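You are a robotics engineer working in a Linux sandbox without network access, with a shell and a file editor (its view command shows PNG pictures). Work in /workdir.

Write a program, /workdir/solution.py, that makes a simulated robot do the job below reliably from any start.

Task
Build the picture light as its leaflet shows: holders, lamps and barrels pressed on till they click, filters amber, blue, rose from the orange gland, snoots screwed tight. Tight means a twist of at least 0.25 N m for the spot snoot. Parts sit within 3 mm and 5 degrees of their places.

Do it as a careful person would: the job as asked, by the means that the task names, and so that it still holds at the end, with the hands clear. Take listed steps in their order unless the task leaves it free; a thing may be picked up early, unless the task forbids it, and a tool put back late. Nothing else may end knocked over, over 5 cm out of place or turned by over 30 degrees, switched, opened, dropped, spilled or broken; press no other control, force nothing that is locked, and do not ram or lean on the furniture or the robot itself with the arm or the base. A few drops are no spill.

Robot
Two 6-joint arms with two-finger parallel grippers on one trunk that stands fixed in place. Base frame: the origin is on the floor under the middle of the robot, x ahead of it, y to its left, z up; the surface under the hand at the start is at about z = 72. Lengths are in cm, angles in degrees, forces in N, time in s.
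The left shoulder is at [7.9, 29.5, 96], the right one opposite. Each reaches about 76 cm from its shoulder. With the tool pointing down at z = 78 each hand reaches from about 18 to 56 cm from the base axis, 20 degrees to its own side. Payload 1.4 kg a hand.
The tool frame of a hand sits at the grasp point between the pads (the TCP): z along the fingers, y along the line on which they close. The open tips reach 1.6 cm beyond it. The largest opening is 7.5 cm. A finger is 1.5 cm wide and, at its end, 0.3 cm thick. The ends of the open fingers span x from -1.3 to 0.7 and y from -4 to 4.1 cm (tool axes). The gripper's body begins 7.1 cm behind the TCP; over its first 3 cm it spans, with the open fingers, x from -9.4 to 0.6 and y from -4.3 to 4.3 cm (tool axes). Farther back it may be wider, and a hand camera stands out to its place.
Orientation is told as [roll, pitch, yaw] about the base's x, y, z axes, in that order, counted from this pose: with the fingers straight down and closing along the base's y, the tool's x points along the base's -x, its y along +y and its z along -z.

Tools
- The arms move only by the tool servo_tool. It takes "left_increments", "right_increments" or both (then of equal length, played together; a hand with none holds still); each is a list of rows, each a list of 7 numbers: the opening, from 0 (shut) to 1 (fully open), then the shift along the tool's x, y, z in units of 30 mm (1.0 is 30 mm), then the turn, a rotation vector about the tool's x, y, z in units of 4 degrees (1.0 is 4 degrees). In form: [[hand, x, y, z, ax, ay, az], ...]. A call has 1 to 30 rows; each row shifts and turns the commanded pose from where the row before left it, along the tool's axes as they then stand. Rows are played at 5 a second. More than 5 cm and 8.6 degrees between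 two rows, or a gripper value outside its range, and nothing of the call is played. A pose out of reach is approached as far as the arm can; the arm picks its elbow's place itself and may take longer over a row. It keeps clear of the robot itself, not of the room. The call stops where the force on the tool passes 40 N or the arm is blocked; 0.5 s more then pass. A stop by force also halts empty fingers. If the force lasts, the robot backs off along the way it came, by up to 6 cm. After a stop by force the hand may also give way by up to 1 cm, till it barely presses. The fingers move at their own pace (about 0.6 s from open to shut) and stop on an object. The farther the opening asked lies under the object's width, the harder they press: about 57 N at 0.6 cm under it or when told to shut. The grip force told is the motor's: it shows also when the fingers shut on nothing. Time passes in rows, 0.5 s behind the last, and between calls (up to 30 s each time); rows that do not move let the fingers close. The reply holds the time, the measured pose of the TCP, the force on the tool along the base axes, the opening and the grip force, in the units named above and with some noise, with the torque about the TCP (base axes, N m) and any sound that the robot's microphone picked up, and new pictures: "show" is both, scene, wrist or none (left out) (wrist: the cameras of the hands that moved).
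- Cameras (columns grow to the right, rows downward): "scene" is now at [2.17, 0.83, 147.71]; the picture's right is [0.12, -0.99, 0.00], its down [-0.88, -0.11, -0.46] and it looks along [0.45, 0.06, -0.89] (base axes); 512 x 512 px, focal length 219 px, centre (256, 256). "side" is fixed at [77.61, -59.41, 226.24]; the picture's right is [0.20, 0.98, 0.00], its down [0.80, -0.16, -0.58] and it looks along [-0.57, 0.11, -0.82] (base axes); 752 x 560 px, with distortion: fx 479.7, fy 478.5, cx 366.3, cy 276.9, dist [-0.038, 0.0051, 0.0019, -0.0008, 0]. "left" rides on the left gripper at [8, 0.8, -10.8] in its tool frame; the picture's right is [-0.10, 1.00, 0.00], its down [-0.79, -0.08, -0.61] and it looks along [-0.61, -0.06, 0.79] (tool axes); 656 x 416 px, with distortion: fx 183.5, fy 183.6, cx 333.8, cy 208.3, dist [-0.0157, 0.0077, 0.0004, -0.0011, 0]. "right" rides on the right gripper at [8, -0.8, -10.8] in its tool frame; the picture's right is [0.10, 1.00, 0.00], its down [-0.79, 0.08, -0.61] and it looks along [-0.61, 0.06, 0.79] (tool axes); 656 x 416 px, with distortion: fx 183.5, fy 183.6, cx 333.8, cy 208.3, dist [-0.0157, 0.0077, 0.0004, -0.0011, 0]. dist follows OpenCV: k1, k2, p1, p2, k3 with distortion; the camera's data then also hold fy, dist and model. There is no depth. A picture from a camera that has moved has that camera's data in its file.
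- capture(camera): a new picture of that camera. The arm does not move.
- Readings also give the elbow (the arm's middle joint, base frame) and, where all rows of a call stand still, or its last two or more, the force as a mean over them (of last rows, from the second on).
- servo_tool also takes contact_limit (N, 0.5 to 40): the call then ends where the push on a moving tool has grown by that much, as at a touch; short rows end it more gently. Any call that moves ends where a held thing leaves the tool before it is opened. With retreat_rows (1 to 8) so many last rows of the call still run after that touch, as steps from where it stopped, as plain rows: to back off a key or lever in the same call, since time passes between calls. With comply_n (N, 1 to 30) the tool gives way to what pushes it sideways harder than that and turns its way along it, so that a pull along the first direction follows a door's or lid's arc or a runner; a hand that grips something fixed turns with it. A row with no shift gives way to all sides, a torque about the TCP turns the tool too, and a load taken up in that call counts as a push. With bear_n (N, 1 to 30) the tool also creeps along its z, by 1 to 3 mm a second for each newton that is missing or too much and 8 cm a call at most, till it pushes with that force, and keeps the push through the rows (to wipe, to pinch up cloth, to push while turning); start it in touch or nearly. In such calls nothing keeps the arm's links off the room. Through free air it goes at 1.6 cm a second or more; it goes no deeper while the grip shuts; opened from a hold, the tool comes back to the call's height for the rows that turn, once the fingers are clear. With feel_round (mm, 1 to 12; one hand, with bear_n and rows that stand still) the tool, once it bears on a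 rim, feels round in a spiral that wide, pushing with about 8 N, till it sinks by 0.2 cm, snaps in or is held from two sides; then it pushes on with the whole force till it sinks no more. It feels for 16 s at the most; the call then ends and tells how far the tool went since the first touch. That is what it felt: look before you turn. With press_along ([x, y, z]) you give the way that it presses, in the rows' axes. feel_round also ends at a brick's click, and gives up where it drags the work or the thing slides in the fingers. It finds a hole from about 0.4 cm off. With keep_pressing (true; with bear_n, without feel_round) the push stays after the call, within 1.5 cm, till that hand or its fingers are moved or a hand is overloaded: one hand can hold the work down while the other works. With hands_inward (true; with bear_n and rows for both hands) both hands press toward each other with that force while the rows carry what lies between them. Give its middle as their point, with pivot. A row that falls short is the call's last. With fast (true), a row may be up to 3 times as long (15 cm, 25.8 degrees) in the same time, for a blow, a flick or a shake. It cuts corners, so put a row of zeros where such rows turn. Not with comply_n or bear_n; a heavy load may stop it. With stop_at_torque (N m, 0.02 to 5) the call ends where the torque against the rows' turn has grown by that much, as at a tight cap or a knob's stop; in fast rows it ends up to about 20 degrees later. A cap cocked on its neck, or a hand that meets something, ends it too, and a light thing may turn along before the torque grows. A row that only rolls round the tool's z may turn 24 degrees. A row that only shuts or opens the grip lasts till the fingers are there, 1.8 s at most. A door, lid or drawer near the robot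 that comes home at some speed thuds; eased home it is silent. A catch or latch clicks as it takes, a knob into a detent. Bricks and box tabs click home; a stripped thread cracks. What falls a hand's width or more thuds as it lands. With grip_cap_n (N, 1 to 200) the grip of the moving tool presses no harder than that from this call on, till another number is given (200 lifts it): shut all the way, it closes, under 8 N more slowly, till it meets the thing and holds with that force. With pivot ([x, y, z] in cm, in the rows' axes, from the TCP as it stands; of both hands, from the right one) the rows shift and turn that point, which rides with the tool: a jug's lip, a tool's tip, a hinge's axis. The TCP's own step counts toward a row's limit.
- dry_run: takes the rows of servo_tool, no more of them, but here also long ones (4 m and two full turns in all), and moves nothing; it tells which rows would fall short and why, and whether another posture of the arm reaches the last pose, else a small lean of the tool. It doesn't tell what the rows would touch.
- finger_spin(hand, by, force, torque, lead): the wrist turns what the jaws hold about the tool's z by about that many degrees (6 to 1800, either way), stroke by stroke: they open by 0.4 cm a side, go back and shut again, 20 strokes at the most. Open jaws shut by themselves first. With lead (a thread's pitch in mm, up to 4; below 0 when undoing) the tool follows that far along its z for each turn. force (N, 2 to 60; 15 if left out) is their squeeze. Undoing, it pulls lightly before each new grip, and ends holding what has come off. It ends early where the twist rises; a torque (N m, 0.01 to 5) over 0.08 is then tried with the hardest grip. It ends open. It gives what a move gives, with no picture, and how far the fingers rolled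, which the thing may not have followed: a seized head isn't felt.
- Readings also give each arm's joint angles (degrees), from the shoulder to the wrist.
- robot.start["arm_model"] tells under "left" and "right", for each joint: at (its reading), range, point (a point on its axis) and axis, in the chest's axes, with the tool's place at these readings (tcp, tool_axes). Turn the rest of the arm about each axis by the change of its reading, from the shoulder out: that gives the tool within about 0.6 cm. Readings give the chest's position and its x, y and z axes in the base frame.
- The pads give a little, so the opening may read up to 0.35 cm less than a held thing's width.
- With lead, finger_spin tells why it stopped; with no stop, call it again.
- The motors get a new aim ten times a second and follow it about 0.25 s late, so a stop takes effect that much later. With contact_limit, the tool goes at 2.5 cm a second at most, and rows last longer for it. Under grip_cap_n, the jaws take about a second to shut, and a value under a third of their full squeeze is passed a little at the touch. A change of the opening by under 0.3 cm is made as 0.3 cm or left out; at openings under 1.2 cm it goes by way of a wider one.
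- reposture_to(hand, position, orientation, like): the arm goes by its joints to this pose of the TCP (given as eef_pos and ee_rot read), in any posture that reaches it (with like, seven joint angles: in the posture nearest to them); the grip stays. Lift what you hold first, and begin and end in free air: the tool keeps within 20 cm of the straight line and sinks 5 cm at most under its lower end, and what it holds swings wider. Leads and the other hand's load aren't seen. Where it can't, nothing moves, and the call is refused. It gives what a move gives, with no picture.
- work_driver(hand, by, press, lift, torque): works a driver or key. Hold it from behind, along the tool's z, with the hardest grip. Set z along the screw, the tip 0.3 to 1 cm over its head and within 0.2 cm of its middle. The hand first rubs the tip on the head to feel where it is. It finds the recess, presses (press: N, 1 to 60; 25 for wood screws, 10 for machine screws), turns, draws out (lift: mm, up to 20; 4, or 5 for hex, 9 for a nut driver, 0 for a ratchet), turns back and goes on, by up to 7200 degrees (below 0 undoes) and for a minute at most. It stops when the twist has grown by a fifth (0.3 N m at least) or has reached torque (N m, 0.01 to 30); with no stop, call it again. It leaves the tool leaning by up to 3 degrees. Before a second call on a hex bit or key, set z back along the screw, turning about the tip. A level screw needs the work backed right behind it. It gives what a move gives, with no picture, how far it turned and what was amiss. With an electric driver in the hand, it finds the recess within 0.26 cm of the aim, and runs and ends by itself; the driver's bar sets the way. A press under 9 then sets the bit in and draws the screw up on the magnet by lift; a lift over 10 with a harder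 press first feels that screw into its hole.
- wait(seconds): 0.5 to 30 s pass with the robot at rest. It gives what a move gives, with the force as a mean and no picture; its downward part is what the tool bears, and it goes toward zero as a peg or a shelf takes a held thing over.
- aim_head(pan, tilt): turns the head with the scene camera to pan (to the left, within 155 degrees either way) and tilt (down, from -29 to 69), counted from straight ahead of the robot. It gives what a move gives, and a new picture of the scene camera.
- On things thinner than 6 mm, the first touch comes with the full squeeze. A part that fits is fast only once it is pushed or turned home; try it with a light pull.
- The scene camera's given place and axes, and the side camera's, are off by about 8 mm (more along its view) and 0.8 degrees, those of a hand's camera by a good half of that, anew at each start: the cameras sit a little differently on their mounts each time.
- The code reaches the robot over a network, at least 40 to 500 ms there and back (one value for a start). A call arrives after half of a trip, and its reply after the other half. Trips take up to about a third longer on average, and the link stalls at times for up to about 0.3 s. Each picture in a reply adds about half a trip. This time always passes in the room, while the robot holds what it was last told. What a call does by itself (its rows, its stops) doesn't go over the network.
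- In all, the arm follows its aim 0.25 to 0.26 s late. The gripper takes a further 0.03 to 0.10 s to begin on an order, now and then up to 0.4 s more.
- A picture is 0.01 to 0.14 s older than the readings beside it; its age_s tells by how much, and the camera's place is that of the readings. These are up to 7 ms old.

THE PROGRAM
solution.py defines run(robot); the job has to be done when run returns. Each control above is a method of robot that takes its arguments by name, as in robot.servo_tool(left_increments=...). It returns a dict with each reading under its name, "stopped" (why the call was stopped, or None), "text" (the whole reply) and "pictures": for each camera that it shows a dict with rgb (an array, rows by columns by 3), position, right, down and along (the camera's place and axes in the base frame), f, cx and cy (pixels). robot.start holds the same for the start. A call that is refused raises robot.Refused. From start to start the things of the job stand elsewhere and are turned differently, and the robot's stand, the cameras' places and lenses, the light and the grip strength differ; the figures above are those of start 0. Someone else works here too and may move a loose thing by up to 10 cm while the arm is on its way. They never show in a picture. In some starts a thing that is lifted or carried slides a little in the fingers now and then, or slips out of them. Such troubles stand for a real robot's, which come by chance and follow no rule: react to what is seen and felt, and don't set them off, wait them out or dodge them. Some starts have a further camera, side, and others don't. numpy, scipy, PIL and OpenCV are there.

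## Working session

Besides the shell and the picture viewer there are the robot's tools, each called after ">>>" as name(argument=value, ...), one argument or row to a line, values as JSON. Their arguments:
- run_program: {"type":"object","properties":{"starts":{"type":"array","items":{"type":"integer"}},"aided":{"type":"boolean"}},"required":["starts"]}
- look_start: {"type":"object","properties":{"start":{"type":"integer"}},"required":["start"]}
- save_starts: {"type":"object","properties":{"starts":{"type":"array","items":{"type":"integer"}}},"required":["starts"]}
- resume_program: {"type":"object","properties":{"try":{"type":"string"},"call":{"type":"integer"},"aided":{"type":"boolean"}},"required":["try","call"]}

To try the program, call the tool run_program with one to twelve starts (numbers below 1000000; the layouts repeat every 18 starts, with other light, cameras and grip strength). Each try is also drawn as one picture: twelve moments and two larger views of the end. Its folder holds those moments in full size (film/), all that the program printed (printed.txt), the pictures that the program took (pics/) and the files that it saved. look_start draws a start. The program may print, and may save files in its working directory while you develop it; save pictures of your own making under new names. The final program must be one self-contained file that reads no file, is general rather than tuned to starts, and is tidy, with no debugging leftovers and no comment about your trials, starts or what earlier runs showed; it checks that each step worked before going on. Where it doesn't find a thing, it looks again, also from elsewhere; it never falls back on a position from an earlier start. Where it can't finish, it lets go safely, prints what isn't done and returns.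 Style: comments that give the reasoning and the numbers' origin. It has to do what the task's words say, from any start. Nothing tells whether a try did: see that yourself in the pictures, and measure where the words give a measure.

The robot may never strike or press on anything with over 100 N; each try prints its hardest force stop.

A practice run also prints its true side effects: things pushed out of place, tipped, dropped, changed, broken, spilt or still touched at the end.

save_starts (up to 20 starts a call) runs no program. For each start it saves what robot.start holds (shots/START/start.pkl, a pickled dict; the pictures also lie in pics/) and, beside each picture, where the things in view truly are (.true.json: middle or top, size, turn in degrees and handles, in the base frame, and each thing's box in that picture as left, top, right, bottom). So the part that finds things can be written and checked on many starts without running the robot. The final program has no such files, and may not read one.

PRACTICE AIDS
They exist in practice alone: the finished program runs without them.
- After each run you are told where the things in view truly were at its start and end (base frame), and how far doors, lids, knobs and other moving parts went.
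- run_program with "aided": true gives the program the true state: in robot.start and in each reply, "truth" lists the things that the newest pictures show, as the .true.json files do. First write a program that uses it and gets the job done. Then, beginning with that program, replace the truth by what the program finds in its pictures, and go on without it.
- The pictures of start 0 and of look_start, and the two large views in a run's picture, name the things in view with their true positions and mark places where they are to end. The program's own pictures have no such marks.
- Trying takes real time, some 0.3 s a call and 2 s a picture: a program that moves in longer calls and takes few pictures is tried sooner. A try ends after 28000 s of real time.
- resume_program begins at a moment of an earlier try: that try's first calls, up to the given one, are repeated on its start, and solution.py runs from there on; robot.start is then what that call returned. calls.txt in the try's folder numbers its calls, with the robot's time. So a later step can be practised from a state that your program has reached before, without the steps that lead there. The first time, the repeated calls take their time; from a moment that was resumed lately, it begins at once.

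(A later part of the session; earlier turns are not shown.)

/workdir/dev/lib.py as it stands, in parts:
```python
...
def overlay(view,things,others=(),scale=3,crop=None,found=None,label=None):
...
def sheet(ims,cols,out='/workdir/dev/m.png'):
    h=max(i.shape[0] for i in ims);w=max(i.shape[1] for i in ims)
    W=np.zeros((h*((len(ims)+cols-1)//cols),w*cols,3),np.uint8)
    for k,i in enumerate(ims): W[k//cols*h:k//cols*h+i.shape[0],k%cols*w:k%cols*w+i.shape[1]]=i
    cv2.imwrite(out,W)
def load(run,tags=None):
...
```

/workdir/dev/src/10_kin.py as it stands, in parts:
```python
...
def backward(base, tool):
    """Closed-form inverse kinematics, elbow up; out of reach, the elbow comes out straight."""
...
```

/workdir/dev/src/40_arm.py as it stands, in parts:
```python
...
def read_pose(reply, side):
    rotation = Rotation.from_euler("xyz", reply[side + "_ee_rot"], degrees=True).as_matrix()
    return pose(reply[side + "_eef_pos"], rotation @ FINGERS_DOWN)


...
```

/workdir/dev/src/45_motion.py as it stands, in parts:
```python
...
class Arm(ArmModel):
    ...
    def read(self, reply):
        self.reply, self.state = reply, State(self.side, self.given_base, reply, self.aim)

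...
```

```bash
cd /workdir/dev; cat src/48_travel.py src/50_calib.py; cat xpick.py xbase.py mk.sh lib.py
```

```text
def surroundings(board):
    """What stands round the board, as generous blocks in the board's frame."""
    leaflets = Solid([(x, y, z) for x in (-46, 46) for y, z in ((17.5, -1.2), (33.7, 25.8), (45, 25.8), (45, -1.2))], UNKNOWN)
    return [Thing("table", board.frame, [block(170, 70, -8, -1.2, TABLE, at=(35, 8))]),
            Thing("leaflets", board.frame, [leaflets]),
            Thing("bench", board.frame, [block(40, 120, -8, 32, UNKNOWN, at=(-69, 0))]),
            Thing("boxes", board.frame, [block(20, 17, -1.2, 7, UNKNOWN, at=(58, 10.5))])]


CHEST = Thing("chest", pose(), [block(30, 80, 84, 94, HAND, at=(-2, 0))])


def limbs(arm):
    frames = joint_frames(arm.base, arm.joints)
    return [Thing("hand", frames[6], hand_solids(arm.state.width)),
            *(Thing("arm", frames[k], solids) for k, solids in LIMBS.items())]


def arm_room(arm, joints, width, things, carried=np.zeros((0, 3)), enough=3.0):
    """The room that the arm has at these joints, with carried points given in the tool frame."""
    frames = joint_frames(arm.base, joints)
    points = apply(frames[6], np.concatenate([hand_points(width), carried]))
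    balls = np.concatenate([apply(frames[k], centres) for k, centres in LIMB_BALLS.items()], -2)
    radii = np.r_[np.zeros(points.shape[-2]), np.full(balls.shape[-2], 4.5)]
    return clearance(np.concatenate([points, balls], -2), things, radii, enough)


def route(arm, goal, things, carried=np.zeros((0, 3))):
    """Corners of a short way to the goal joints that keeps clear of the things, or None."""
    start, width = arm.joints, max(arm.state.width, 7.5 * arm.opening)
    ends = arm_room(arm, np.array([start, goal]), width, things, carried)

    def clear(corners):
        steps = np.concatenate([np.linspace(first, last, int(np.abs(last - first).max() / 2.5) + 2)
                                for first, last in zip(corners, corners[1:])])
        # The way needs 2.5 cm of room; next to an end that has less, it may have less too.
        places = forward(arm.base, steps)[:, :3, 3]
        needed = np.minimum(2.5, np.minimum(
            ends[0] - 0.2 + 0.3 * np.linalg.norm(places - places[0], axis=1),
            ends[1] - 0.2 + 0.3 * np.linalg.norm(places - places[-1], axis=1)))
        return np.all(arm_room(arm, steps, width, things, carried) >= needed)

    def tucked(joints, share):
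        return joints + share * (np.array([joints[0], 0, 100, 55, 0, joints[5]]) - joints)

    def raised(joints, degrees):
        return joints + degrees * np.array([0, -1, 0.3, 0.5, 0, 0])

    def detours(joints):
        corners = [joints, *(tucked(joints, share) for share in (0.3, 0.6, 1)),
                   *(raised(joints, degrees) for degrees in (8, 16, 28))]
        corners += [backward(arm.base, shifted(forward(arm.base, joints), [0, 0, up])) for up in (5, 10)]
        return [corner for corner in corners if joint_room(corner) >= min(joint_room(joints), 0)]

    ways = [[start, first, last, goal] for first in detours(start) for last in detours(goal)]
    ways.sort(key=lambda way: np.abs(np.diff(way, axis=0) * [1, 1, 1, 0.6, 0.6, 0.5]).max(1).sum())
    for way in ways:
        if clear(way):
            return [corner for before, corner in zip(way, way[1:]) if corner is not before]
    return None


def viewpoints(arm, target, distance, lean, yaw):
    """Joints that show the target in the clear part of the picture, nearest to the wish first."""
    leans, yaws, extra = (grid.ravel() for grid in np.meshgrid(
        np.arange(-20, 61, 10), np.arange(-130, 131, 10), [0, 4, 9]))
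    axes = turn(2, yaws) @ turn(1, -leans) @ FINGERS_DOWN
    # 16 degrees off the fingers' direction, the target shows 45 rows above their tips.
    sight = arm.given_mount[:3, 3] + np.outer(distance + extra, turn(1, -16) @ Z)
    joints = backward(arm.base, pose(target - (axes @ sight[..., None])[..., 0], axes))
    cost = np.abs(leans - lean) + 0.5 * np.abs(yaws - yaw) + 4 * extra
    order = np.argsort(cost, kind="stable")
    return joints[order[joint_room(joints[order]) > 3]]

# ---------------------------------------------------------------------------
# Finding the bar and the board, and with them the arms' errors
# ---------------------------------------------------------------------------

BARE_BOARD = Thing("board", pose([40, 0, BOARD_TOP]), [block(200, 200, -1, 0, WOOD)])


def flat_pose(numbers):
    return pose([numbers[0], numbers[1], BOARD_TOP], turn(2, numbers[2]))


def ground(height, cell=0.5):
    """A grid of points at this height over all that the arms can reach."""
    return np.stack(np.meshgrid(np.arange(5, 85, cell), np.arange(-70, 70, cell), [height],
                                indexing="ij"), -1)[:, :, 0]


def wood_and_white(view, points):
    """Which of the points show wood, which white, and which lie in the picture at all."""
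    pixels = view.pixels(points)
    seen = view.inside(pixels)
    red, green, blue = np.moveaxis(view.sample(pixels) + 1, -1, 0)
    # Under all casts the board's blue is 0.4 to 0.65 of its red; the floor has less green.
    wood = seen & (blue < 0.72 * red) & (blue > 0.33 * red) & (green > 0.72 * red)
    white = seen & (blue > 0.78 * red) & (green > (np.median(green[wood]) if wood.any() else 255))
    return wood, white, seen


def best_match(points, layers, size):
    """Lay a pattern on the grid at all places and turns; gives the best score and its pose.

    Each layer is (evidence, weight, function that tells the pattern's cells from how far
    they lie along and across). Both patterns lie roughly across the robot.
    """
    cell = points[1, 0, 0] - points[0, 0, 0]
    span = np.arange(-int(size / cell), int(size / cell) + 1) * cell
    offsets = np.stack(np.meshgrid(span, span, indexing="ij"), -1)
    matches = []
    for yaw in np.arange(-114, -65, 1.5):
        along, across = np.abs(np.moveaxis(offsets @ turn(2, yaw)[:2, :2], -1, 0))
        masks = [cells(along, across) for _, _, cells in layers]
        score = sum(cv2.filter2D(evidence.astype(np.float32), -1, weight * mask / mask.sum(), borderType=0)
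                    for (evidence, weight, _), mask in zip(layers, masks))
        matches.append((score.max(), *points[np.unravel_index(score.argmax(), score.shape)][:2], yaw))
    return max(matches)[0], np.array(max(matches)[1:])


def spot_bar(view):
    """How well and where this view shows the bar: a white strip with three slots, amid wood."""
    points = ground(BOARD_TOP + BAR_HEIGHT)
    wood, white, seen = wood_and_white(view, points)
    return best_match(points, [
        (1.0 * white - wood, 1, lambda x, y: (x < 16.5) & (y < 3.4)),
        (1.0 * wood - white, 1, lambda x, y: (x < 20) & (y < 7.5) & ((x > 17.5) | (y > 5))),
        (seen & ~white, 0.7, lambda x, y: (x < 16) & (y < 0.8) & (np.abs(wrapped(x, PITCH)) < 1.8))], 22)


def spot_board(views):
    """Where the views together have the board: a field of wood with none round it."""
    points = ground(BOARD_TOP)
    woods, _, seen = np.sum([wood_and_white(view, points) for view in views], 0)
    share = woods / np.maximum(seen, 1)
    return best_match(points, [
        (share, 1, lambda x, y: (x < 39.6) & (y < 15.8) & (y > 13)),
        (share, 1, lambda x, y: (x < 39.6) & (y < 15.8) & (x > 37)),
        (share, -1, lambda x, y: (x < 39.6) & (y < 18.5) & (y > 15.8)),
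        (share, -1, lambda x, y: (x < 42.5) & (y < 15.8) & (x > 39.6))], 48)[1]


class Calibration:
    """Fits both arms' errors and the places of the bar and the board to the pictures."""

    def __init__(self, arms):
        self.arms = arms
        self.bar, self.board = (Thing(kind, pose()) for kind in ("bar", "board"))
        self.numbers = np.r_[ArmModel.USUAL, ArmModel.USUAL, np.zeros(6)]
        self.spread = np.r_[ArmModel.SPREAD, ArmModel.SPREAD, [10.0] * 6]

    def cameras(self, views, numbers):
        for arm, errors in zip(self.arms, (numbers[:18], numbers[18:36])):
            arm.adopt(errors)
        return [view.arm.true_pose(view.state) @ view.arm.mount for view in views]

    def improve(self, views, misses, scale):
        prior = np.r_[ArmModel.USUAL, ArmModel.USUAL, self.numbers[36:]]
        self.numbers, self.covariance = robust_step(misses, self.numbers, self.spread, scale, prior)
        self.cameras([], self.numbers)
        self.bar.frame, self.board.frame = flat_pose(self.numbers[36:39]), flat_pose(self.numbers[39:])
        for view in views:
            view.place()

    def begin(self, views):
        """A first fit, from the outlines. Tells whether each arm saw the bar twice."""
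        scores, places = (np.array(column) for column in zip(*map(spot_bar, views)))
        # A full match scores 2.7. Before this fit, true matches agree within some 7 cm.
        agreeing = (np.linalg.norm(places[:, None, :2] - places[:, :2], axis=-1) < 7) & (scores > 1)
        chosen = agreeing[np.argmax(agreeing @ scores)]
        spotted = [(view, place) for view, place, good in zip(views, places, chosen) if good]
        if any(sum(view.arm is arm for view, _ in spotted) < 2 for arm in self.arms):
            return False
        self.numbers[36:39] = np.median(places[chosen], 0)
        slots = np.array([[-PITCH, 0, BAR_HEIGHT], [PITCH, 0, BAR_HEIGHT]])
        targets = np.array([view.pixels(apply(flat_pose(place), slots)) for view, place in spotted])

        def misses(numbers):
            points = apply(flat_pose(numbers[36:39]), slots)
            cameras = self.cameras([view for view, _ in spotted], numbers)
            return (np.array([view.pixels(points, camera)
                              for (view, _), camera in zip(spotted, cameras)]) - targets).ravel()

        for scale in (15, 8, 5, 5):
            self.improve(views, misses, scale)
        self.refine(views, (8, 6, 4, 3), [self.bar])
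        self.numbers[39:] = spot_board(views)
        self.board.frame = flat_pose(self.numbers[39:])
        self.refine(views, (9, 7, 5, 4, 3, 2), [self.bar, self.board])
        return True

    def refine(self, views, reaches, things, others=()):
        """Fit the edges of the bar, or of bar and board; gives each view's share that fits."""
        around = [*others, self.bar, self.board if self.board in things else BARE_BOARD]
        for reach in reaches:
            edges = [[Edges(view, thing, [o for o in around if o is not thing], reach, 6) for thing in things]
                     for view in views]

            def by_view(numbers):
                frames = flat_pose(numbers[36:39]), flat_pose(numbers[39:])
                cameras = self.cameras(views, numbers)
                return [np.concatenate([own.misses(frame, camera) for own, frame in zip(pair, frames)])
                        for pair, camera in zip(edges, cameras)]

            self.improve(views, lambda numbers: np.concatenate(by_view(numbers)), max(reach / 2.5, 0.7))
        return np.array([np.sum(np.abs(misses) < 1) / max(sum(own.shown for own in pair), 1)
                         for misses, pair in zip(by_view(self.numbers), edges)])

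import pickle,sys,os,time
np.set_printoptions(precision=2,suppress=True,linewidth=200)
ROBOT=[None]
class Pk(pickle.Pickler):
    def persistent_id(s,o):
        if o is not None and o is ROBOT[0]: return 'robot'
        if type(o) is list:
            for k,v in SHAPES.items():
                if o is v: return 'S:'+k
        if isinstance(o,type) and globals().get(o.__name__) is o and o.__name__!='Rotation': return o.__name__
class Upk(pickle.Unpickler):
    def persistent_load(s,n): return ROBOT[0] if n=='robot' else SHAPES[n[2:]] if n[:2]=='S:' else globals()[n]
def dump(o,f):
    with open(f,'wb') as h: Pk(h).dump(o)
def undump(f): return Upk(open(f,'rb')).load()
LOG=[];ARMS={};TAG=[None];CALL0=[0]
class Spy:
    def __init__(s,r): s.r=r;s.start=r.start;s.Refused=r.Refused;LOG.append(dict(fn='start',kw={},rep=dict(r.start),aim={},tag=None))
    def __getattr__(s,n):
        if n.startswith('__'): raise AttributeError(n)
        def f(**kw):
            rep=getattr(s.r,n)(**kw)
            LOG.append(dict(fn=n,kw=kw,rep=dict(rep),aim={k:None if a.aim is None else a.aim.copy() for k,a in ARMS.items()},tag=TAG[0]))
            for l in rep['text'].split('\n'):
                if l.strip() and not l.startswith(('left','right','chest','head','time_s','picture','taken')): print('   |',CALL0[0]+len(LOG)-1,n,l[:400])
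            return rep
        return f
def checkpoint(name,state):
    n=CALL0[0]+len(LOG)-1;dump((n,dict(ARMS),state),name+'.ck');print('CHECKPOINT',name,'call',n)
def run(robot):
    sys.stdout=open('out.txt','w',buffering=1)
    robot=ROBOT[0]=Spy(robot);state=None
    if RESUME: CALL0[0],arms,state=undump('/workdir/runs/'+RESUME+'.ck');L,R=arms['left'],arms['right'];L.read(robot.start);R.read(robot.start)
    else: L,R=Arm(robot,'left'),Arm(robot,'right');L.other,R.other=R,L
    ARMS.update(left=L,right=R)
    try: main(robot,L,R,state)
    except Exception:
        import traceback;traceback.print_exc(file=sys.stdout)
    finally: pickle.dump(LOG,open('log.pkl','wb'))
RESUME=None
#!/bin/bash
(cat /workdir/dev/src/*.py /workdir/dev/xpick.py /workdir/dev/xbase.py /workdir/dev/xstart.py; cat) > /workdir/solution.py
import glob,os,sys,pickle
_d='/workdir/dev/src'
for _f in sorted(glob.glob(_d+'/*.py')): exec(compile(open(_f).read(),_f,'exec'))
exec(open('/workdir/dev/xpick.py').read())
def overlay(view,things,others=(),scale=3,crop=None,found=None,label=None):
    im=cv2.resize(view.rgb[...,::-1],None,fx=scale,fy=scale,interpolation=cv2.INTER_CUBIC)
    def dot(p,c):
        for x,y in (p+.5)*scale-.5: cv2.circle(im,(int(round(x*4)),int(round(y*4))),3,c,-1,cv2.LINE_8,2)
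    for t in things:
        oth=[o for o in list(things)+list(others) if o is not t]
        if t.kind=='hand':
            for s in t.solids:
                for a,b in s.edge_ends: dot(np.clip(view.pixels(apply(t.frame,np.linspace(a,b,25))),-9,999),(255,255,0))
            continue
        p,n,c=Edges.expected(view,t,oth,3.0)
        dot(view.pixels(apply(t.frame,p)),(0,255,0))
    for e in found or []: dot(e.targets,(0,0,255))
    if crop is not None:
        x0,y0,x1,y1=[int(c) for c in crop];P=300*scale
        im=cv2.copyMakeBorder(im,P,P,P,P,0)[P+y0*scale:P+y1*scale,P+x0*scale:P+x1*scale].copy()
    cv2.putText(im,str(getattr(view,'i','')) if label is None else label,(3,12),0,.45,(0,255,255))
    return im
def sheet(ims,cols,out='/workdir/dev/m.png'):
    h=max(i.shape[0] for i in ims);w=max(i.shape[1] for i in ims)
    W=np.zeros((h*((len(ims)+cols-1)//cols),w*cols,3),np.uint8)
    for k,i in enumerate(ims): W[k//cols*h:k//cols*h+i.shape[0],k%cols*w:k%cols*w+i.shape[1]]=i
    cv2.imwrite(out,W)
def load(run,tags=None):
    log=pickle.load(open(run+'/log.pkl','rb'))
    arms={s:ArmModel(s,log[0]['rep']) for s in('left','right')};V=[];last=None
    for i,e in enumerate(log):
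        if 'left_eef_pos' in e['rep']: last=e
        if (tags is None or e.get('tag') in tags):
            for side,c in e['rep'].get('pictures',{}).items():
                if side in arms:
                    v=View(arms[side],c,State(side,arms[side].given_base,last['rep'],last['aim'].get(side)));v.i=i;v.last=last;v.entry=e;V.append(v)
    return log,arms,V
def loadcal(run,tags=('cal','survey')):
    log,arms,V=load(run,tags);C=Calibration([arms['left'],arms['right']]);f=run+'/cal2.pkl'
    if not os.path.exists(f):
        x=pickle.load(open(run+'/cal.pkl','rb'))
        if len(x)==30:
            W=load(run,('cal','survey'))[2]
            for v in W: v.arm=arms[v.arm.side]
            C.begin([v for v in W if v.entry['tag']=='cal']);[v.place() for v in W];print(C.refine(W,(7,5,4,3,2,2,1.5),[C.bar,C.board]));x=C.numbers
        pickle.dump(x,open(f,'wb'))
    C.numbers=pickle.load(open(f,'rb'));C.cameras([],C.numbers);C.bar.frame,C.board.frame=flat_pose(C.numbers[36:39]),flat_pose(C.numbers[39:])
    for v in V:v.place()
    return log,C,V
```

```bash
cd /workdir/dev; cat xstart.py; echo ------; tail -60 ../solution.py; cat ../runs/018*/out.txt | head -60
```

```text
FIRST_LOOKS=[(30,30,92,0,10),(40,28,93,15,-55),(33,16,90,-5,-80),(30,8,93,5,-15),(41,4,91,25,25)]
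def go(a,q,things,carried=np.zeros((0,3)),**kw):
    way=route(a,q,things+limbs(a.other)+[CHEST],carried)
    if way is None: print('NO ROUTE',a.side,a.joints,q);return None
    return a.follow(way,**kw)
def park(a,things): return go(a,np.array([25. if a.side=='left' else -35,-22,106,75,0,0]),things,rest=0)
def calibrate(robot,L,R):
    for a in (L,R): a.forget_aim()
    unknown=[Thing('x',pose(),[block(200,200,60,82,UNKNOWN),block(200,40,60,102,UNKNOWN,at=(0,66))])]
    park(R,unknown);V=[];TAG[0]='cal'
    for a in (L,R):
        for (x,y,z,lean,yaw) in FIRST_LOOKS:
            r=go(a,backward(a.base,leaning(a,np.array([x,y*a.outward,z]),lean,yaw*a.outward)),unknown,look=True)
            if r: V.append(a.view(r))
        if a is L: park(a,unknown)
    C=Calibration([L,R]);print(C.begin(V),C.numbers);TAG[0]=None
    return C,V
def look_at(a,target,things,distance,lean,yaw,room=2.5):
    Q=viewpoints(a,np.array(target,float),distance,lean,yaw)[:150]
    for q in Q[arm_room(a,Q,7.5,things+limbs(a.other)+[CHEST])>=room][:5]:
        r=go(a,q,things,look=True)
        if r: return a.view(r)
    print('no viewpoint',target)
def survey(C,V,L,R):
    TAG[0]='survey'
    for a in (R,L):
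        things=surroundings(C.board)+[Thing('x',C.board.frame,[block(130,40,0,8.5,UNKNOWN)])]
        for (x,y,lean,yaw) in [(5,-8,0,20),(5,9,15,20),(22,9,15,0),(22,-8,0,-20),(40 if a is L else 44,-8,0,0),(40 if a is L else 44,9,15,0)]:
            v=look_at(a,apply(C.board.frame,np.array([[-x*a.outward,y,0]]))[0],things,27,lean,yaw*a.outward)
            if v: V.append(v);C.refine(V,(5,3,2),[C.bar,C.board])
        park(a,things)
    print(C.refine(V,(2,1.5),[C.bar,C.board]),C.numbers);TAG[0]=None;pickle.dump(C.numbers,open('cal.pkl','wb'))
def truths(robot,C):
    T={}
    for e in LOG:
        for t in e['rep'].get('truth',[]): T[(t['name'],tuple(t['centre']))]=t
    T=list(T.values());b=[t for t in T if t['name']=='ceiling bar'][0]
    M=C.bar.frame@inverse(pose([*b['centre'][:2],BOARD_TOP],turn(2,b['yaw']))@pose([.9,0,0]))
    return [dict(name=t['name'].split()[0 if 'filter' in t['name'] else 1],at=apply(M,np.array([t['centre']]))[0],yaw=t['yaw']+heading(M[:3,0]),tilt=t['tilt']) for t in T]
def nearest(T,name,xy): return min((t for t in T if t['name']==name),key=lambda t:np.linalg.norm(t['at'][:2]-xy))
def grip(a,opening,rows=4,**kw):
    a.opening=opening;return a.play(a.still(rows),**kw)
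def settle(a,goal,tol=.15,n=3):
    for k in range(n):
        a.follow(a.line_to(goal),stride=2.)
        e=a.tool[:3,3]-goal[:3,3]
        if np.linalg.norm(e)<tol: break
    return e
def field(C,h=8.5): return surroundings(C.board)+[Thing('x',C.board.frame,[block(130,40,0,h,UNKNOWN)])]
def take(a,C,goal,up=9,**kw):
    go(a,backward(a.base,shifted(goal,[0,0,up])),surroundings(C.board))
    e=settle(a,goal,n=1);r=grip(a,0,look=True,**kw);v=a.view(r);print('take err',e,'width',a.state.width,a.state.grip)
    r=a.follow(a.line_to(shifted(goal,[0,0,up])),stride=2.,look=True);return v,a.view(r)
def put(a,C,goal,up=9):
    go(a,backward(a.base,shifted(goal,[0,0,up])),surroundings(C.board))
    a.follow(a.line_to(shifted(goal,[0,0,.1])),stride=1.5);grip(a,1.);a.follow(a.line_to(shifted(goal,[0,0,up])),stride=2.,rest=0)
SEAT=dict(holder=1.4,lamp=5.95+1.4-.95,barrel=6.4,amber=10.8,blue=10.8,rose=10.8,snoot=10.2)
ENTRY=dict(holder=1.2,lamp=.95,barrel=.95,amber=.6,blue=.6,rose=.6,snoot=2.0)
def seat(C,kind,k): return C.bar.frame@pose([k*PITCH,0,SEAT[kind]])
def rel(goal,frame):
    d=inverse(goal)@frame;return np.r_[d[:3,3],to_vector(d[:3,:3])]
def sight(a,C,built,held,reply=None,loose=(),bar=None):
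    """in-hand pose and true tool from one picture"""
    v=a.view(reply);held.frame=v.tool@held.grip
    q,cov=fit_thing([v],held,[C.bar,C.board,*built],[.3,.3,.3,2,2,2 if held.kind in('holder','lamp') else .01],(4,3,2,1.5));held.grip=inverse(v.tool)@held.frame
    s=fit_camera(v,[C.bar,*built,C.board],[held,*loose]);held.frame=v.tool@held.grip
    a.bias=v.tool@inverse(a.tool);v.held=held.at(held.frame);v.built=[C.bar,*built];SEEN.append(v)
    return v,q,s
SEEN=[]
def say(a,txt,held=None,goal=None):
    s=a.state;print(txt,'t',a.reply['time_s'],'stopped',a.reply['stopped'],'F',s.force,'T',s.torque,'w',s.width,'rel',rel(goal,a.bias@a.tool@held.grip) if held else a.tool[:3,3])
def hover(a,C,built,held,goal,n=3,tol=.06):
    for k in range(n):
        r=a.follow(a.line_to(inverse(a.bias)@goal@inverse(held.grip)),stride=1.5,look=True);v,q,s=sight(a,C,built,held,r);e=rel(goal,held.frame);print('  hover',e,'fit',round(q,2),s)
        if np.hypot(*e[:2])<tol: break
def down(a): return (a.state.read[:3,:3].T@(a.state.read[:3,:3]@(a.bias@a.tool)[:3,:3].T@-Z)).tolist()
def fetch(a,C,built,kind,frame,tool,goal,up=2.,**kw):
    take(a,C,tool,**kw);held=Thing(kind,frame);held.grip=inverse(tool)@frame
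    g=shifted(goal,[0,0,ENTRY[kind]+up+3])@inverse(held.grip)
    r=go(a,backward(a.base,g),surroundings(C.board)+[C.bar,*built],look=True)
    for k in range(2): v,q,s=sight(a,C,built,held,r)
    print('grip',rel(inverse(tool)@frame,held.grip),q,s)
    return held
def land(a,held,goal,up=2.,low=0.,off=(0,0),stride=.6,**kw):
    tool=lambda z:backward(a.base,inverse(a.bias)@goal@pose([*off,z])@inverse(held.grip))
    top=tool(ENTRY[held.kind]+up)
    a.follow([top+[1.5,0,0,0,1.5,2]],stride=2,rest=0)
    return a.follow([top,tool(ENTRY[held.kind]+up/2),tool(ENTRY[held.kind]+low)],stride=stride,**kw)
def joint_rows(a,*qs): return a.rows_to([forward(a.given_base,q) for q in qs])
LAGS={s:np.array([.33,1.15,1,.8,.75,.65]) for s in('left','right')}
def true_part(a,held): return a.bias@a.tool@held.grip
def entry_miss(a,held,entry):
    part=true_part(a,held);J=jacobian(a.base,a.joints,part[:3,3]);keyed=held.kind in('holder','lamp')
    e=np.r_[entry[:3,3]-part[:3,3],to_vector(entry[:3,:3]@part[:3,:3].T)[2] if keyed else 0];J=J[[0,1,2,5]]
    dq=np.zeros(6);js=[1,3,4,5] if keyed else [1,3,4];dq[js]=np.linalg.solve(J[:len(js),js],e[:len(js)])
    left=e-J[:,1]*e[2]/J[2,1]
    return dq,left,J
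def set_wrist(a,held,entry,tol=.03,tries=10):
    lag=LAGS[a.side]
    for k in range(tries):
        dq,left,J=entry_miss(a,held,entry)
        if np.hypot(*left[:2])<tol*(1+k/8) and abs(left[3])<.7: break
        flat=J[:2]-np.outer(J[:2,1],J[2]/J[2,1]);m=(np.abs(dq)*np.linalg.norm(flat,axis=0)>tol*.6)*np.array([0,0,0,1,1,1.])
        m[5]=abs(left[3])>.6
        way=m*np.where(J[2]>0,-1,1)*np.where(np.abs(J[2])<.04,np.where(J[2]>0,-1,1),1)
        old=backward(a.given_base,a.aim);t=a.state.joints+dq*m
        end=np.where(m>0,t+way*lag,old);st=np.where(m>0,t-way*2.5,old)
        a.play(joint_rows(a,st)+a.still(1)+joint_rows(a,end)+a.still(2));lag+=.35*m*(way*a.state.lag-lag)
    dq,left,J=entry_miss(a,held,entry);print('  wrist',k,left,lag[3:]);return dq
def drop(a,held,entry,deep=.5):
    dq,left,J=entry_miss(a,held,entry);q=backward(a.given_base,a.aim);q[1]=a.state.joints[1]+dq[1]-deep/J[2,1]+FRICTION[1]
    a.play(a.rows_to([between(a.aim,forward(a.given_base,q),s) for s in(.6,.8,1)])+a.still(3))
def insert(a,C,built,held,goal,off=(0,0)):
    entry=goal@pose([*off,ENTRY[held.kind]]);tool=inverse(a.bias)@entry@inverse(held.grip);q=backward(a.base,tool);J=jacobian(a.base,q,entry[:3,3]);q[1]+=.7/J[2,1]
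    up=backward(a.base,shifted(forward(a.base,q),[0,0,2.]));a.follow([up,q],stride=1.,rest=2)
    a.play(joint_rows(a,a.state.joints)+a.still(1));set_wrist(a,held,entry,.08)
    for k in range(2):
        v,q,s=sight(a,C,built,held);print('  sight',round(q,2),s,entry_miss(a,held,entry)[1],rel(entry,held.frame));set_wrist(a,held,entry)
    drop(a,held,entry);say(a,'dropped',held,goal)
    return rel(goal,true_part(a,held))[2]<ENTRY[held.kind]-.25
def grasp_at(at,h,H,phi,depth):
    Rm=turn(2,H)@turn(1,-phi)@FINGERS_DOWN;return pose(np.r_[at[:2],BOARD_TOP+h]-Rm@[-.4,0,depth],Rm)
def take(a,C,goal,up=9,**kw):
    pre=goal@pose([0,0,-5]);go(a,backward(a.base,shifted(pre,[0,0,4])),surroundings(C.board),rest=0)
    a.follow([backward(a.base,pre)]+[backward(a.base,goal@pose([0,0,z])) for z in(-2.5,0)],stride=1.);e=rel(goal,a.tool);r=grip(a,0,look=True,**kw);v=a.view(r);print('take err',e,'width',a.state.width,a.state.grip)
    r=a.follow(a.line_to(shifted(goal,[0,0,up])),stride=2.,look=True);return v,a.view(r)
def press(a,held,goal,forces=(5,10,15,20,25,30,35,40)):
    for F in forces:
        r=a.play(a.still(6),bear_n=F,press_along=down(a));say(a,f'bear {F}',held,goal)
        if 'heard' in r['text']: break
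    a.forget_aim()
def leave(a,C,wide=1.):
    grip(a,wide);a.follow(a.line_to(a.tool@pose([0,0,-6])),stride=2.,rest=0);park(a,field(C))
------
    top=tool(ENTRY[held.kind]+up)
    a.follow([top+[1.5,0,0,0,1.5,2]],stride=2,rest=0)
    return a.follow([top,tool(ENTRY[held.kind]+up/2),tool(ENTRY[held.kind]+low)],stride=stride,**kw)
def joint_rows(a,*qs): return a.rows_to([forward(a.given_base,q) for q in qs])
LAGS={s:np.array([.33,1.15,1,.8,.75,.65]) for s in('left','right')}
def true_part(a,held): return a.bias@a.tool@held.grip
def entry_miss(a,held,entry):
    part=true_part(a,held);J=jacobian(a.base,a.joints,part[:3,3]);keyed=held.kind in('holder','lamp')
    e=np.r_[entry[:3,3]-part[:3,3],to_vector(entry[:3,:3]@part[:3,:3].T)[2] if keyed else 0];J=J[[0,1,2,5]]
    dq=np.zeros(6);js=[1,3,4,5] if keyed else [1,3,4];dq[js]=np.linalg.solve(J[:len(js),js],e[:len(js)])
    left=e-J[:,1]*e[2]/J[2,1]
    return dq,left,J
def set_wrist(a,held,entry,tol=.03,tries=10):
    lag=LAGS[a.side]
    for k in range(tries):
        dq,left,J=entry_miss(a,held,entry)
        if np.hypot(*left[:2])<tol*(1+k/8) and abs(left[3])<.7: break
        flat=J[:2]-np.outer(J[:2,1],J[2]/J[2,1]);m=(np.abs(dq)*np.linalg.norm(flat,axis=0)>tol*.6)*np.array([0,0,0,1,1,1.])
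        m[5]=abs(left[3])>.6
        way=m*np.where(J[2]>0,-1,1)*np.where(np.abs(J[2])<.04,np.where(J[2]>0,-1,1),1)
        old=backward(a.given_base,a.aim);t=a.state.joints+dq*m
        end=np.where(m>0,t+way*lag,old);st=np.where(m>0,t-way*2.5,old)
        a.play(joint_rows(a,st)+a.still(1)+joint_rows(a,end)+a.still(2));lag+=.35*m*(way*a.state.lag-lag)
    dq,left,J=entry_miss(a,held,entry);print('  wrist',k,left,lag[3:]);return dq
def drop(a,held,entry,deep=.5):
    dq,left,J=entry_miss(a,held,entry);q=backward(a.given_base,a.aim);q[1]=a.state.joints[1]+dq[1]-deep/J[2,1]+FRICTION[1]
    a.play(a.rows_to([between(a.aim,forward(a.given_base,q),s) for s in(.6,.8,1)])+a.still(3))
def insert(a,C,built,held,goal,off=(0,0)):
    entry=goal@pose([*off,ENTRY[held.kind]]);tool=inverse(a.bias)@entry@inverse(held.grip);q=backward(a.base,tool);J=jacobian(a.base,q,entry[:3,3]);q[1]+=.7/J[2,1]
    up=backward(a.base,shifted(forward(a.base,q),[0,0,2.]));a.follow([up,q],stride=1.,rest=2)
    a.play(joint_rows(a,a.state.joints)+a.still(1));set_wrist(a,held,entry,.08)
    for k in range(2):
        v,q,s=sight(a,C,built,held);print('  sight',round(q,2),s,entry_miss(a,held,entry)[1],rel(entry,held.frame));set_wrist(a,held,entry)
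    drop(a,held,entry);say(a,'dropped',held,goal)
    return rel(goal,true_part(a,held))[2]<ENTRY[held.kind]-.25
def grasp_at(at,h,H,phi,depth):
    Rm=turn(2,H)@turn(1,-phi)@FINGERS_DOWN;return pose(np.r_[at[:2],BOARD_TOP+h]-Rm@[-.4,0,depth],Rm)
def take(a,C,goal,up=9,**kw):
    pre=goal@pose([0,0,-5]);go(a,backward(a.base,shifted(pre,[0,0,4])),surroundings(C.board),rest=0)
    a.follow([backward(a.base,pre)]+[backward(a.base,goal@pose([0,0,z])) for z in(-2.5,0)],stride=1.);e=rel(goal,a.tool);r=grip(a,0,look=True,**kw);v=a.view(r);print('take err',e,'width',a.state.width,a.state.grip)
    r=a.follow(a.line_to(shifted(goal,[0,0,up])),stride=2.,look=True);return v,a.view(r)
def press(a,held,goal,forces=(5,10,15,20,25,30,35,40)):
    for F in forces:
        r=a.play(a.still(6),bear_n=F,press_along=down(a));say(a,f'bear {F}',held,goal)
        if 'heard' in r['text']: break
    a.forget_aim()
def leave(a,C,wide=1.):
    grip(a,wide);a.follow(a.line_to(a.tool@pose([0,0,-6])),stride=2.,rest=0);park(a,field(C))
RESUME='017_start0/in'
def main(robot,L,R,S):
    C,T,held=S;SEAT.update(holder=1.5,lamp=6.5,barrel=6.5,amber=10.9,blue=10.9,rose=10.9,snoot=10.3);held.frame=seat(C,'holder',1);built=[held];leave(R,C)
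    for a,kind,xy,h,H,phi,depth,yaw_to in [(L,'lamp',(26,23),3.2,36,28,.4,0),(R,'barrel',(36,-20),3.5,20,20,.4,None),(R,'rose',(46,2),1.1,40,15,1.1,None)]:
        t=nearest(T,kind,xy);frame=pose([*t['at'][:2],BOARD_TOP],turn(2,t['yaw'] if kind=='lamp' else -89));goal=seat(C,kind,1)
        held=fetch(a,C,built,kind,frame,grasp_at(t['at'],h,H,phi,depth),goal);checkpoint(kind+'_held',(C,T,held,built))
        for k in range(5):
            if insert(a,C,built,held,goal): break
        else: break
        press(a,held,goal,(3,6) if kind=='rose' else (5,10,15,20,25,30,35,40));sight(a,C,built,held);print('seen',rel(goal,held.frame))
        held.frame=goal;built.append(held);leave(a,C);checkpoint(kind,(C,T,built))
    dump(SEEN,'seen.pk')
take err [ 0.21  0.41 -5.28 -1.32  0.63  0.9 ] width 0.0 40.2
grip [-0.01  0.05 -0.07  1.3   0.07 -0.05] 0.36082474226804123 [1.   0.96 0.73]
CHECKPOINT lamp_held call 156
  wrist 9 [ 0.06 -0.13  0.   -0.35] [-11.52   3.22  -2.93]
  sight 0.37 [1.   0.96 0.77] [ 0.13 -0.08  0.   -0.31] [ 0.98  0.41  9.46 12.98  7.72  0.17]
  wrist 9 [ 0.02  0.09  0.   -0.45] [-11.68   3.29  -2.93]
  sight 0.39 [0.98 0.93 0.85] [ 0.03  0.09  0.   -0.52] [ 1.13  0.5   9.55 13.69  7.1   0.38]
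  wrist 9 [ 0.11 -0.03  0.   -0.31] [-11.7    3.33  -2.93]
dropped t 352.0 stopped None F [ 0.1  -0.78  1.74] T [ 0.02 -0.01 -0.01] w 0.0 rel [-1.06 -1.06  1.55  7.19 15.95 -1.42]
  wrist 7 [-0.03  0.    0.    0.08] [-11.74   3.01  -3.08]
  sight 0.37 [1.   0.94 0.84] [-0.06  0.19  0.   -0.06] [ 1.23  0.61  9.49 12.19  6.99 -0.08]
  wrist 9 [-0.01 -0.1   0.   -0.12] [-11.63   3.38  -3.08]
  sight 0.37 [1.   0.98 0.82] [-0.19 -0.14  0.   -0.23] [ 0.91  0.73  9.6  13.16  8.5   0.08]
  wrist 3 [0.   0.01 0.   0.07] [-11.75   3.25  -3.08]
dropped t 400.5 stopped None F [-0.21 -0.53  1.86] T [0.09 0.01 0.01] w 0.0 rel [-0.95 -0.94  1.68  6.23 16.28 -1.69]
  wrist 7 [-0.08 -0.09  0.    0.1 ] [-11.76   3.3   -3.2 ]
  sight 0.35 [0.98 0.98 0.8 ] [-0.08 -0.09  0.    0.2 ] [ 0.94  0.63  9.56 12.8   7.6  -0.34]
  wrist 9 [-0.05  0.18  0.    0.36] [-11.66   3.49  -3.2 ]
  sight 0.54 [1.   0.94 0.85] [0.07 0.31 0.   0.1 ] [ 1.31  0.45  9.96 10.16  5.96 -0.25]
  wrist 7 [ 0.02 -0.01  0.   -0.2 ] [-11.69   3.43  -3.2 ]
dropped t 454.5 stopped None F [ 0.19 -0.62  1.52] T [ 0.07 -0.01 -0.02] w 0.0 rel [-1.06 -1.06  1.64  3.67 15.4  -1.37]
  wrist 8 [-0.07 -0.1   0.   -0.04] [-11.59   3.52  -3.16]
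  sight 0.36 [0.98 0.98 0.78] [-0.01 -0.11  0.    0.13] [ 0.93  0.54  9.75 12.23  7.49 -0.28]
  wrist 6 [0.05 0.   0.   0.35] [-11.63   3.4   -3.16]
  sight 0.6 [1.   0.96 0.75] [0.25 0.08 0.   0.28] [ 1.1   0.26  9.86 11.14  6.52 -0.43]
  wrist 4 [-0.01  0.03  0.   -0.14] [-11.77   3.49  -3.16]
dropped t 498.4 stopped None F [-0.15 -0.3   1.11] T [0.06 0.02 0.01] w 0.0 rel [-0.96 -1.03  1.77  4.98 15.5  -1.55]
  wrist 6 [-0.11 -0.08  0.    0.21] [-11.52   3.13  -3.13]
  sight 0.58 [1.   0.96 0.77] [ 0.06 -0.09  0.   -0.08] [ 0.96  0.47  9.66 12.45  7.55 -0.06]
  wrist 9 [ 0.01  0.02  0.   -0.07] [-11.42   3.38  -3.13]
  sight 0.57 [1.   0.94 0.79] [ 0.18  0.05  0.   -0.06] [ 1.09  0.34  9.75 11.01  6.35 -0.09]
  wrist 9 [ 0.13 -0.2   0.   -0.24] [-11.68   3.27  -3.13]
dropped t 558.5 stopped None F [-0.17 -0.52  1.61] T [ 0.03  0.01 -0.03] w 0.0 rel [-1.14 -1.06  1.78  4.83 15.37 -1.26]
```

```bash
cd /workdir; cat > dev/t20.py <<'E'
exec(open('/workdir/dev/lib.py').read())
for run in ['017_start0','018_start0']:
    log=pickle.load(open('/workdir/runs/'+run+'/log.pkl','rb'))
    last=None
    for i,e in enumerate(log[:130 if run[:3]=='017' else 9]):
        r=e['rep']
        if 'left_eef_pos' not in r: continue
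        p=np.array(r['left_eef_pos'])
        if last is None or np.linalg.norm(p-last)>.1 or e['fn']!='servo_tool' or r['stopped'] or 'bear_n' in e['kw']:
            print(run,i,e['fn'],[k for k in e['kw'] if k not in('show',)],r.get('stopped'),p,None if e['aim'].get('left') is None else e['aim']['left'][:3,3])
        last=p
E
python3 dev/t20.py; ls runs
```

```text
017_start0 0 start [] None [ 23.88  38.55 104.85] None
017_start0 103 servo_tool ['right_increments', 'bear_n'] None [ 23.64  38.49 104.69] [ 23.3   38.43 104.66]
017_start0 104 servo_tool ['right_increments', 'bear_n'] None [ 23.64  38.49 104.69] [ 23.3   38.43 104.66]
017_start0 105 servo_tool ['right_increments', 'bear_n'] None [ 23.64  38.49 104.69] [ 23.3   38.43 104.66]
017_start0 106 servo_tool ['right_increments', 'bear_n'] None [ 23.64  38.49 104.69] [ 23.3   38.43 104.66]
017_start0 107 servo_tool ['right_increments', 'bear_n'] None [ 23.64  38.49 104.69] [ 23.3   38.43 104.66]
017_start0 108 servo_tool ['right_increments', 'bear_n'] None [ 23.64  38.49 104.69] [ 23.3   38.43 104.66]
017_start0 109 reposture_to ['hand', 'position', 'orientation'] None [ 23.64  38.49 104.69] [ 23.3   38.43 104.66]
018_start0 0 start [] None [ 23.63  38.49 104.69] None
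018_start0 4 servo_tool ['left_increments'] None [22.2  21.77 84.6 ] [22.84 21.65 84.25]
018_start0 5 servo_tool ['left_increments'] None [22.69 21.54 81.13] [24.21 23.11 75.98]
018_start0 6 servo_tool ['left_increments'] None [22.79 21.46 81.02] [24.21 23.11 75.98]
018_start0 7 servo_tool ['left_increments'] None [23.34 20.85 90.49] [25.48 22.43 86.29]
018_start0 8 servo_tool ['left_increments'] None [33.23 -6.83 93.37] [34.99 -6.17 88.87]
002_start3
003_start0
005_start0
006_start0
007_start0
008_start0
010_start18
010_start19
010_start20
010_start21
010_start22
010_start23
010_start24
010_start25
010_start26
011_start27
011_start28
011_start29
011_start30
011_start31
011_start32
011_start33
011_start34
011_start35
012_start0
013_start0
014_start0
015_start0
016_start0
017_start0
018_start0
```

```bash
cd /workdir; cat > dev/t20.py <<'E'
exec(open('/workdir/dev/lib.py').read())
log,arms,V=load('/workdir/runs/018_start0')
a=arms['left']
for i in (3,4,5,6,7,8):
    e=log[i];r=e['rep']
    print(i,e['fn'],len(e['kw'].get('left_increments',[])),r['time_s'],backward(a.given_base,read_pose(r,'left')),backward(a.given_base,e['aim']['left']),r['left_contact_force'],r['left_joint angles'])
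print(log[5]['rep']['text'])
sheet([overlay(v,[],scale=1) for v in V[:4]],2)
E
python3 dev/t20.py; cat runs/018_start0/calls.txt | sed -n 148,158p | cut -c1-200
```

```text
148 267.9 s reposture_to
149 269.5 s servo_tool
150 271.4 s servo_tool
151 275.1 s servo_tool
152 277.3 s servo_tool
153 279.1 s servo_tool
154 280.9 s servo_tool
155 283.0 s servo_tool
156 287.1 s servo_tool
157 290.6 s servo_tool
158 291.8 s servo_toolTraceback (most recent call last):
  File "/workdir/dev/t20.py", line 2, in <module>
    log,arms,V=load('/workdir/runs/018_start0')
               ~~~~^^^^^^^^^^^^^^^^^^^^^^^^^^^^
  File "<string>", line 30, in load
  File "/workdir/dev/src/40_arm.py", line 52, in __init__
    picture = start["pictures"][side]
              ~~~~~~~~~~~~~~~~~^^^^^^
KeyError: 'left'
```

View /workdir/dev/m.png

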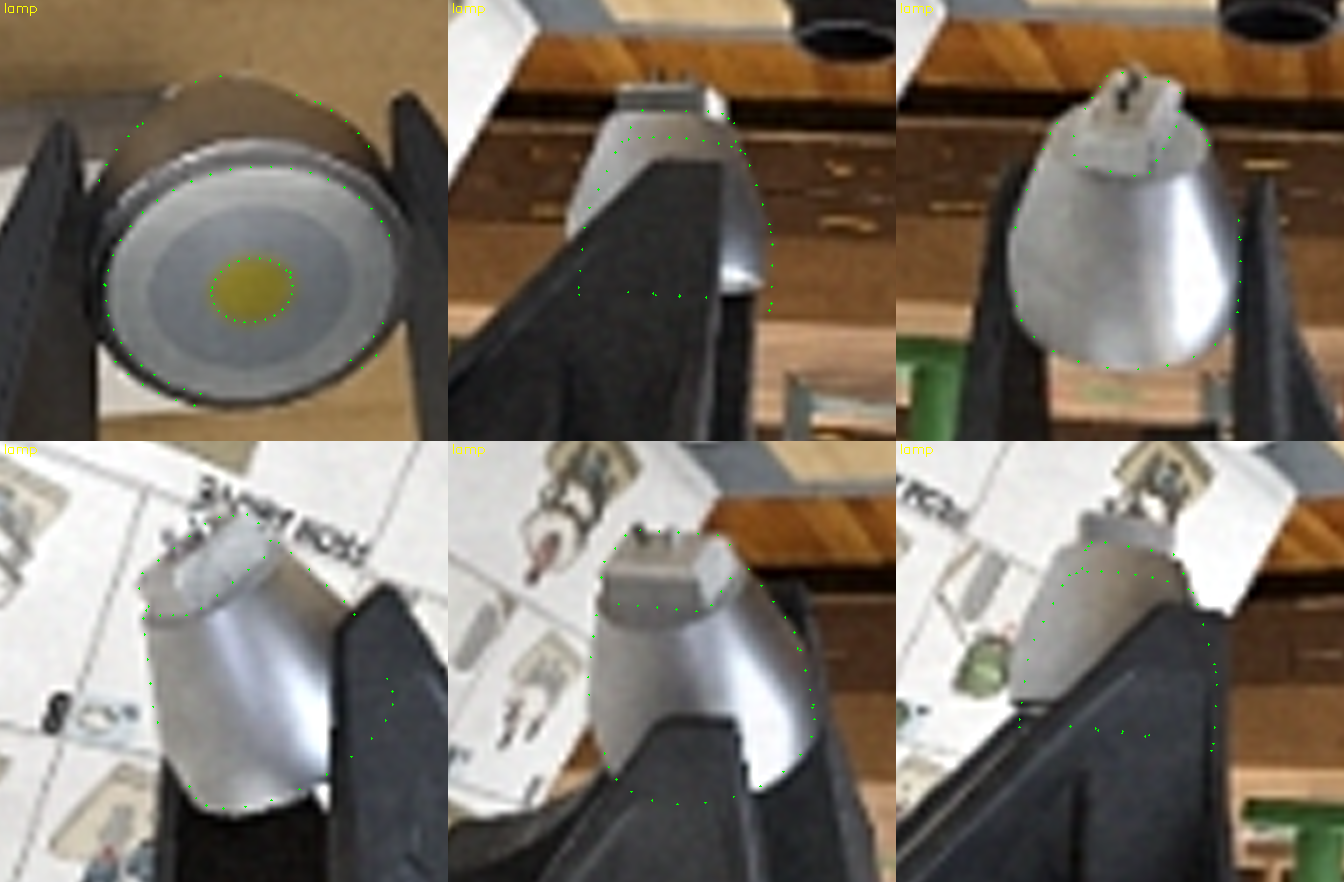

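```bash
cd /workdir; cat > dev/t20.py <<'E'
exec(open('/workdir/dev/lib.py').read())
log=pickle.load(open('/workdir/runs/018_start0/log.pkl','rb'))
a=load('/workdir/runs/012_start0',())[1]['left']
for i in (3,4,5,6,7,8):
    e=log[i];r=e['rep']
    print(i,e['fn'],len(e['kw'].get('left_increments',[])),r['time_s'],backward(a.given_base,read_pose(r,'left')),backward(a.given_base,e['aim']['left']),r['left_contact_force'],r['left_joint angles'])
print(log[5]['rep']['text'])
print(log[0]['rep'].keys());print(pickle.load(open('/workdir/runs/012_start0/log.pkl','rb'))[0]['rep']['arm_model']['left'])
E
python3 dev/t20.py
```

```text
3 servo_tool 0 275.1 [ 25.51 -23.21 107.3   75.61   0.41   0.56] [ 25.6  -23.54 107.5   76.12   0.65   0.81] [-0.4, -0.5, 0.3] [-25.6, -23.2, 0.0, 107.3, 75.6, 90.4, 0.5]
4 servo_tool 8 277.3 [-37.58 -14.03 148.2   41.01  25.23  69.59] [-38.34 -13.38 149.02  38.74  27.31  72.94] [0.4, -0.2, 2.4] [37.6, -14.0, 0.0, 148.2, 41.1, 115.3, 69.6]
5 servo_tool 14 279.1 [-38.07  -7.09 152.87  29.    26.38  72.46] [-30.89   6.72 158.15   6.13  24.98  64.2 ] [2.4, 1.4, 1.4] [38.1, -7.0, 0.0, 152.8, 29.0, 116.4, 72.5]
6 servo_tool 4 280.9 [-38.13  -6.97 153.15  28.19  26.46  72.61] [-30.89   6.72 158.15   6.13  24.98  64.2 ] [1.2, 0.4, 1.2] [38.2, -7.0, 0.0, 153.2, 28.2, 116.4, 72.6]
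7 servo_tool 7 283.0 [-39.03 -19.36 137.6   55.09  27.07  73.49] [-30.69 -15.58 145.46  38.29  24.94  63.99] [0.5, -1.1, -2.7] [39.0, -19.4, 0.0, 137.6, 55.1, 117.1, 73.5]
8 servo_tool 17 287.1 [-53.05  26.51  83.7   42.93  -2.95  -6.2 ] [-50.03  28.94  90.81  32.53  -6.02  -9.53] [-3.0, 5.1, -1.8] [53.1, 26.6, 0.0, 83.6, 43.0, 87.0, -6.2]
time_s: 279.1
left_eef_pos: [22.69, 21.54, 81.13]
left_ee_rot: [3.0, -26.7, 34.9]
left_contact_force: [2.4, 1.4, 1.4]
left_torque: [0.01, 0.1, -0.04]
left_width: 7.5
left_grip_force: 0.1
left_joint angles: [38.1, -7.0, 0.0, 152.8, 29.0, 116.4, 72.5]
left_elbow: [5.01, 30.81, 122.19]
left hand out of reach, approached as far as the arm can: row 5 (row 5: the arm would meet the robot's body; short by 0.4 cm and 1.0 degrees)
right_eef_pos: [22.22, -42.24, 105.01]
right_ee_rot: [-4.1, -21.3, -30.4]
right_contact_force: [2.4, -0.5, 2.1]
right_torque: [-0.04, -0.09, -0.05]
right_width: 7.5
right_grip_force: 0.0
right_joint angles: [-34.0, -22.5, 0.0, 106.4, 74.6, 92.8, -3.4]
right_elbow: [-0.68, -25.5, 120.4]
left joints allow a turn about the tool's z of: [70.0, 0.0]
chest position: [0.01, 0.0, 96.03]
chest axes: [[1.0, 0.0, 0.0], [0.0, 1.0, 0.0], [0.0, 0.0, 1.0]]
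head pan, tilt: [7.0, 62.8]
dict_keys(['stopped', 'text', 'time_s', 'left_eef_pos', 'left_ee_rot', 'left_contact_force', 'left_torque', 'left_width', 'left_grip_force', 'left_joint angles', 'left_elbow', 'right_eef_pos', 'right_ee_rot', 'right_contact_force', 'right_torque', 'right_width', 'right_grip_force', 'right_joint angles', 'right_elbow', 'chest position', 'chest axes', 'head pan, tilt', 'pictures', 'arm_model'])
{'at': [14.21, 10.7, 0.0, 98.66, 70.46, 90.57, 13.97], 'range': [[-148.0, 173.0], [-88.0, 118.0], [0.0, 0.0], [2.0, 175.0], [-88.0, 88.0], [2.0, 178.0], [-118.0, 118.0]], 'point': [[6.0, 30.0, -4.09], [7.94, 29.51, 0.0], [7.94, 29.51, 0.0], [12.69, 28.3, 25.94], [37.03, 22.14, 23.48], [40.88, 21.17, 16.09], [37.07, 22.17, 12.55]], 'axis': [[0.0, 0.0, -1.0], [0.2454, 0.9694, 0.0], [0.0, 0.0, 0.0], [0.2454, 0.9694, 0.0], [0.2454, 0.9694, 0.0], [0.9694, -0.2454, 0.0031], [-0.0055, -0.0088, 0.9999]], 'slides': [False, False, False, False, False, False, False], 'tcp': [32.74, 22.3, -0.57], 'tool_axes': [[-1.0, 0.0041, -0.0054], [0.004, 1.0, 0.0088], [0.0055, 0.0088, -0.9999]]}
```

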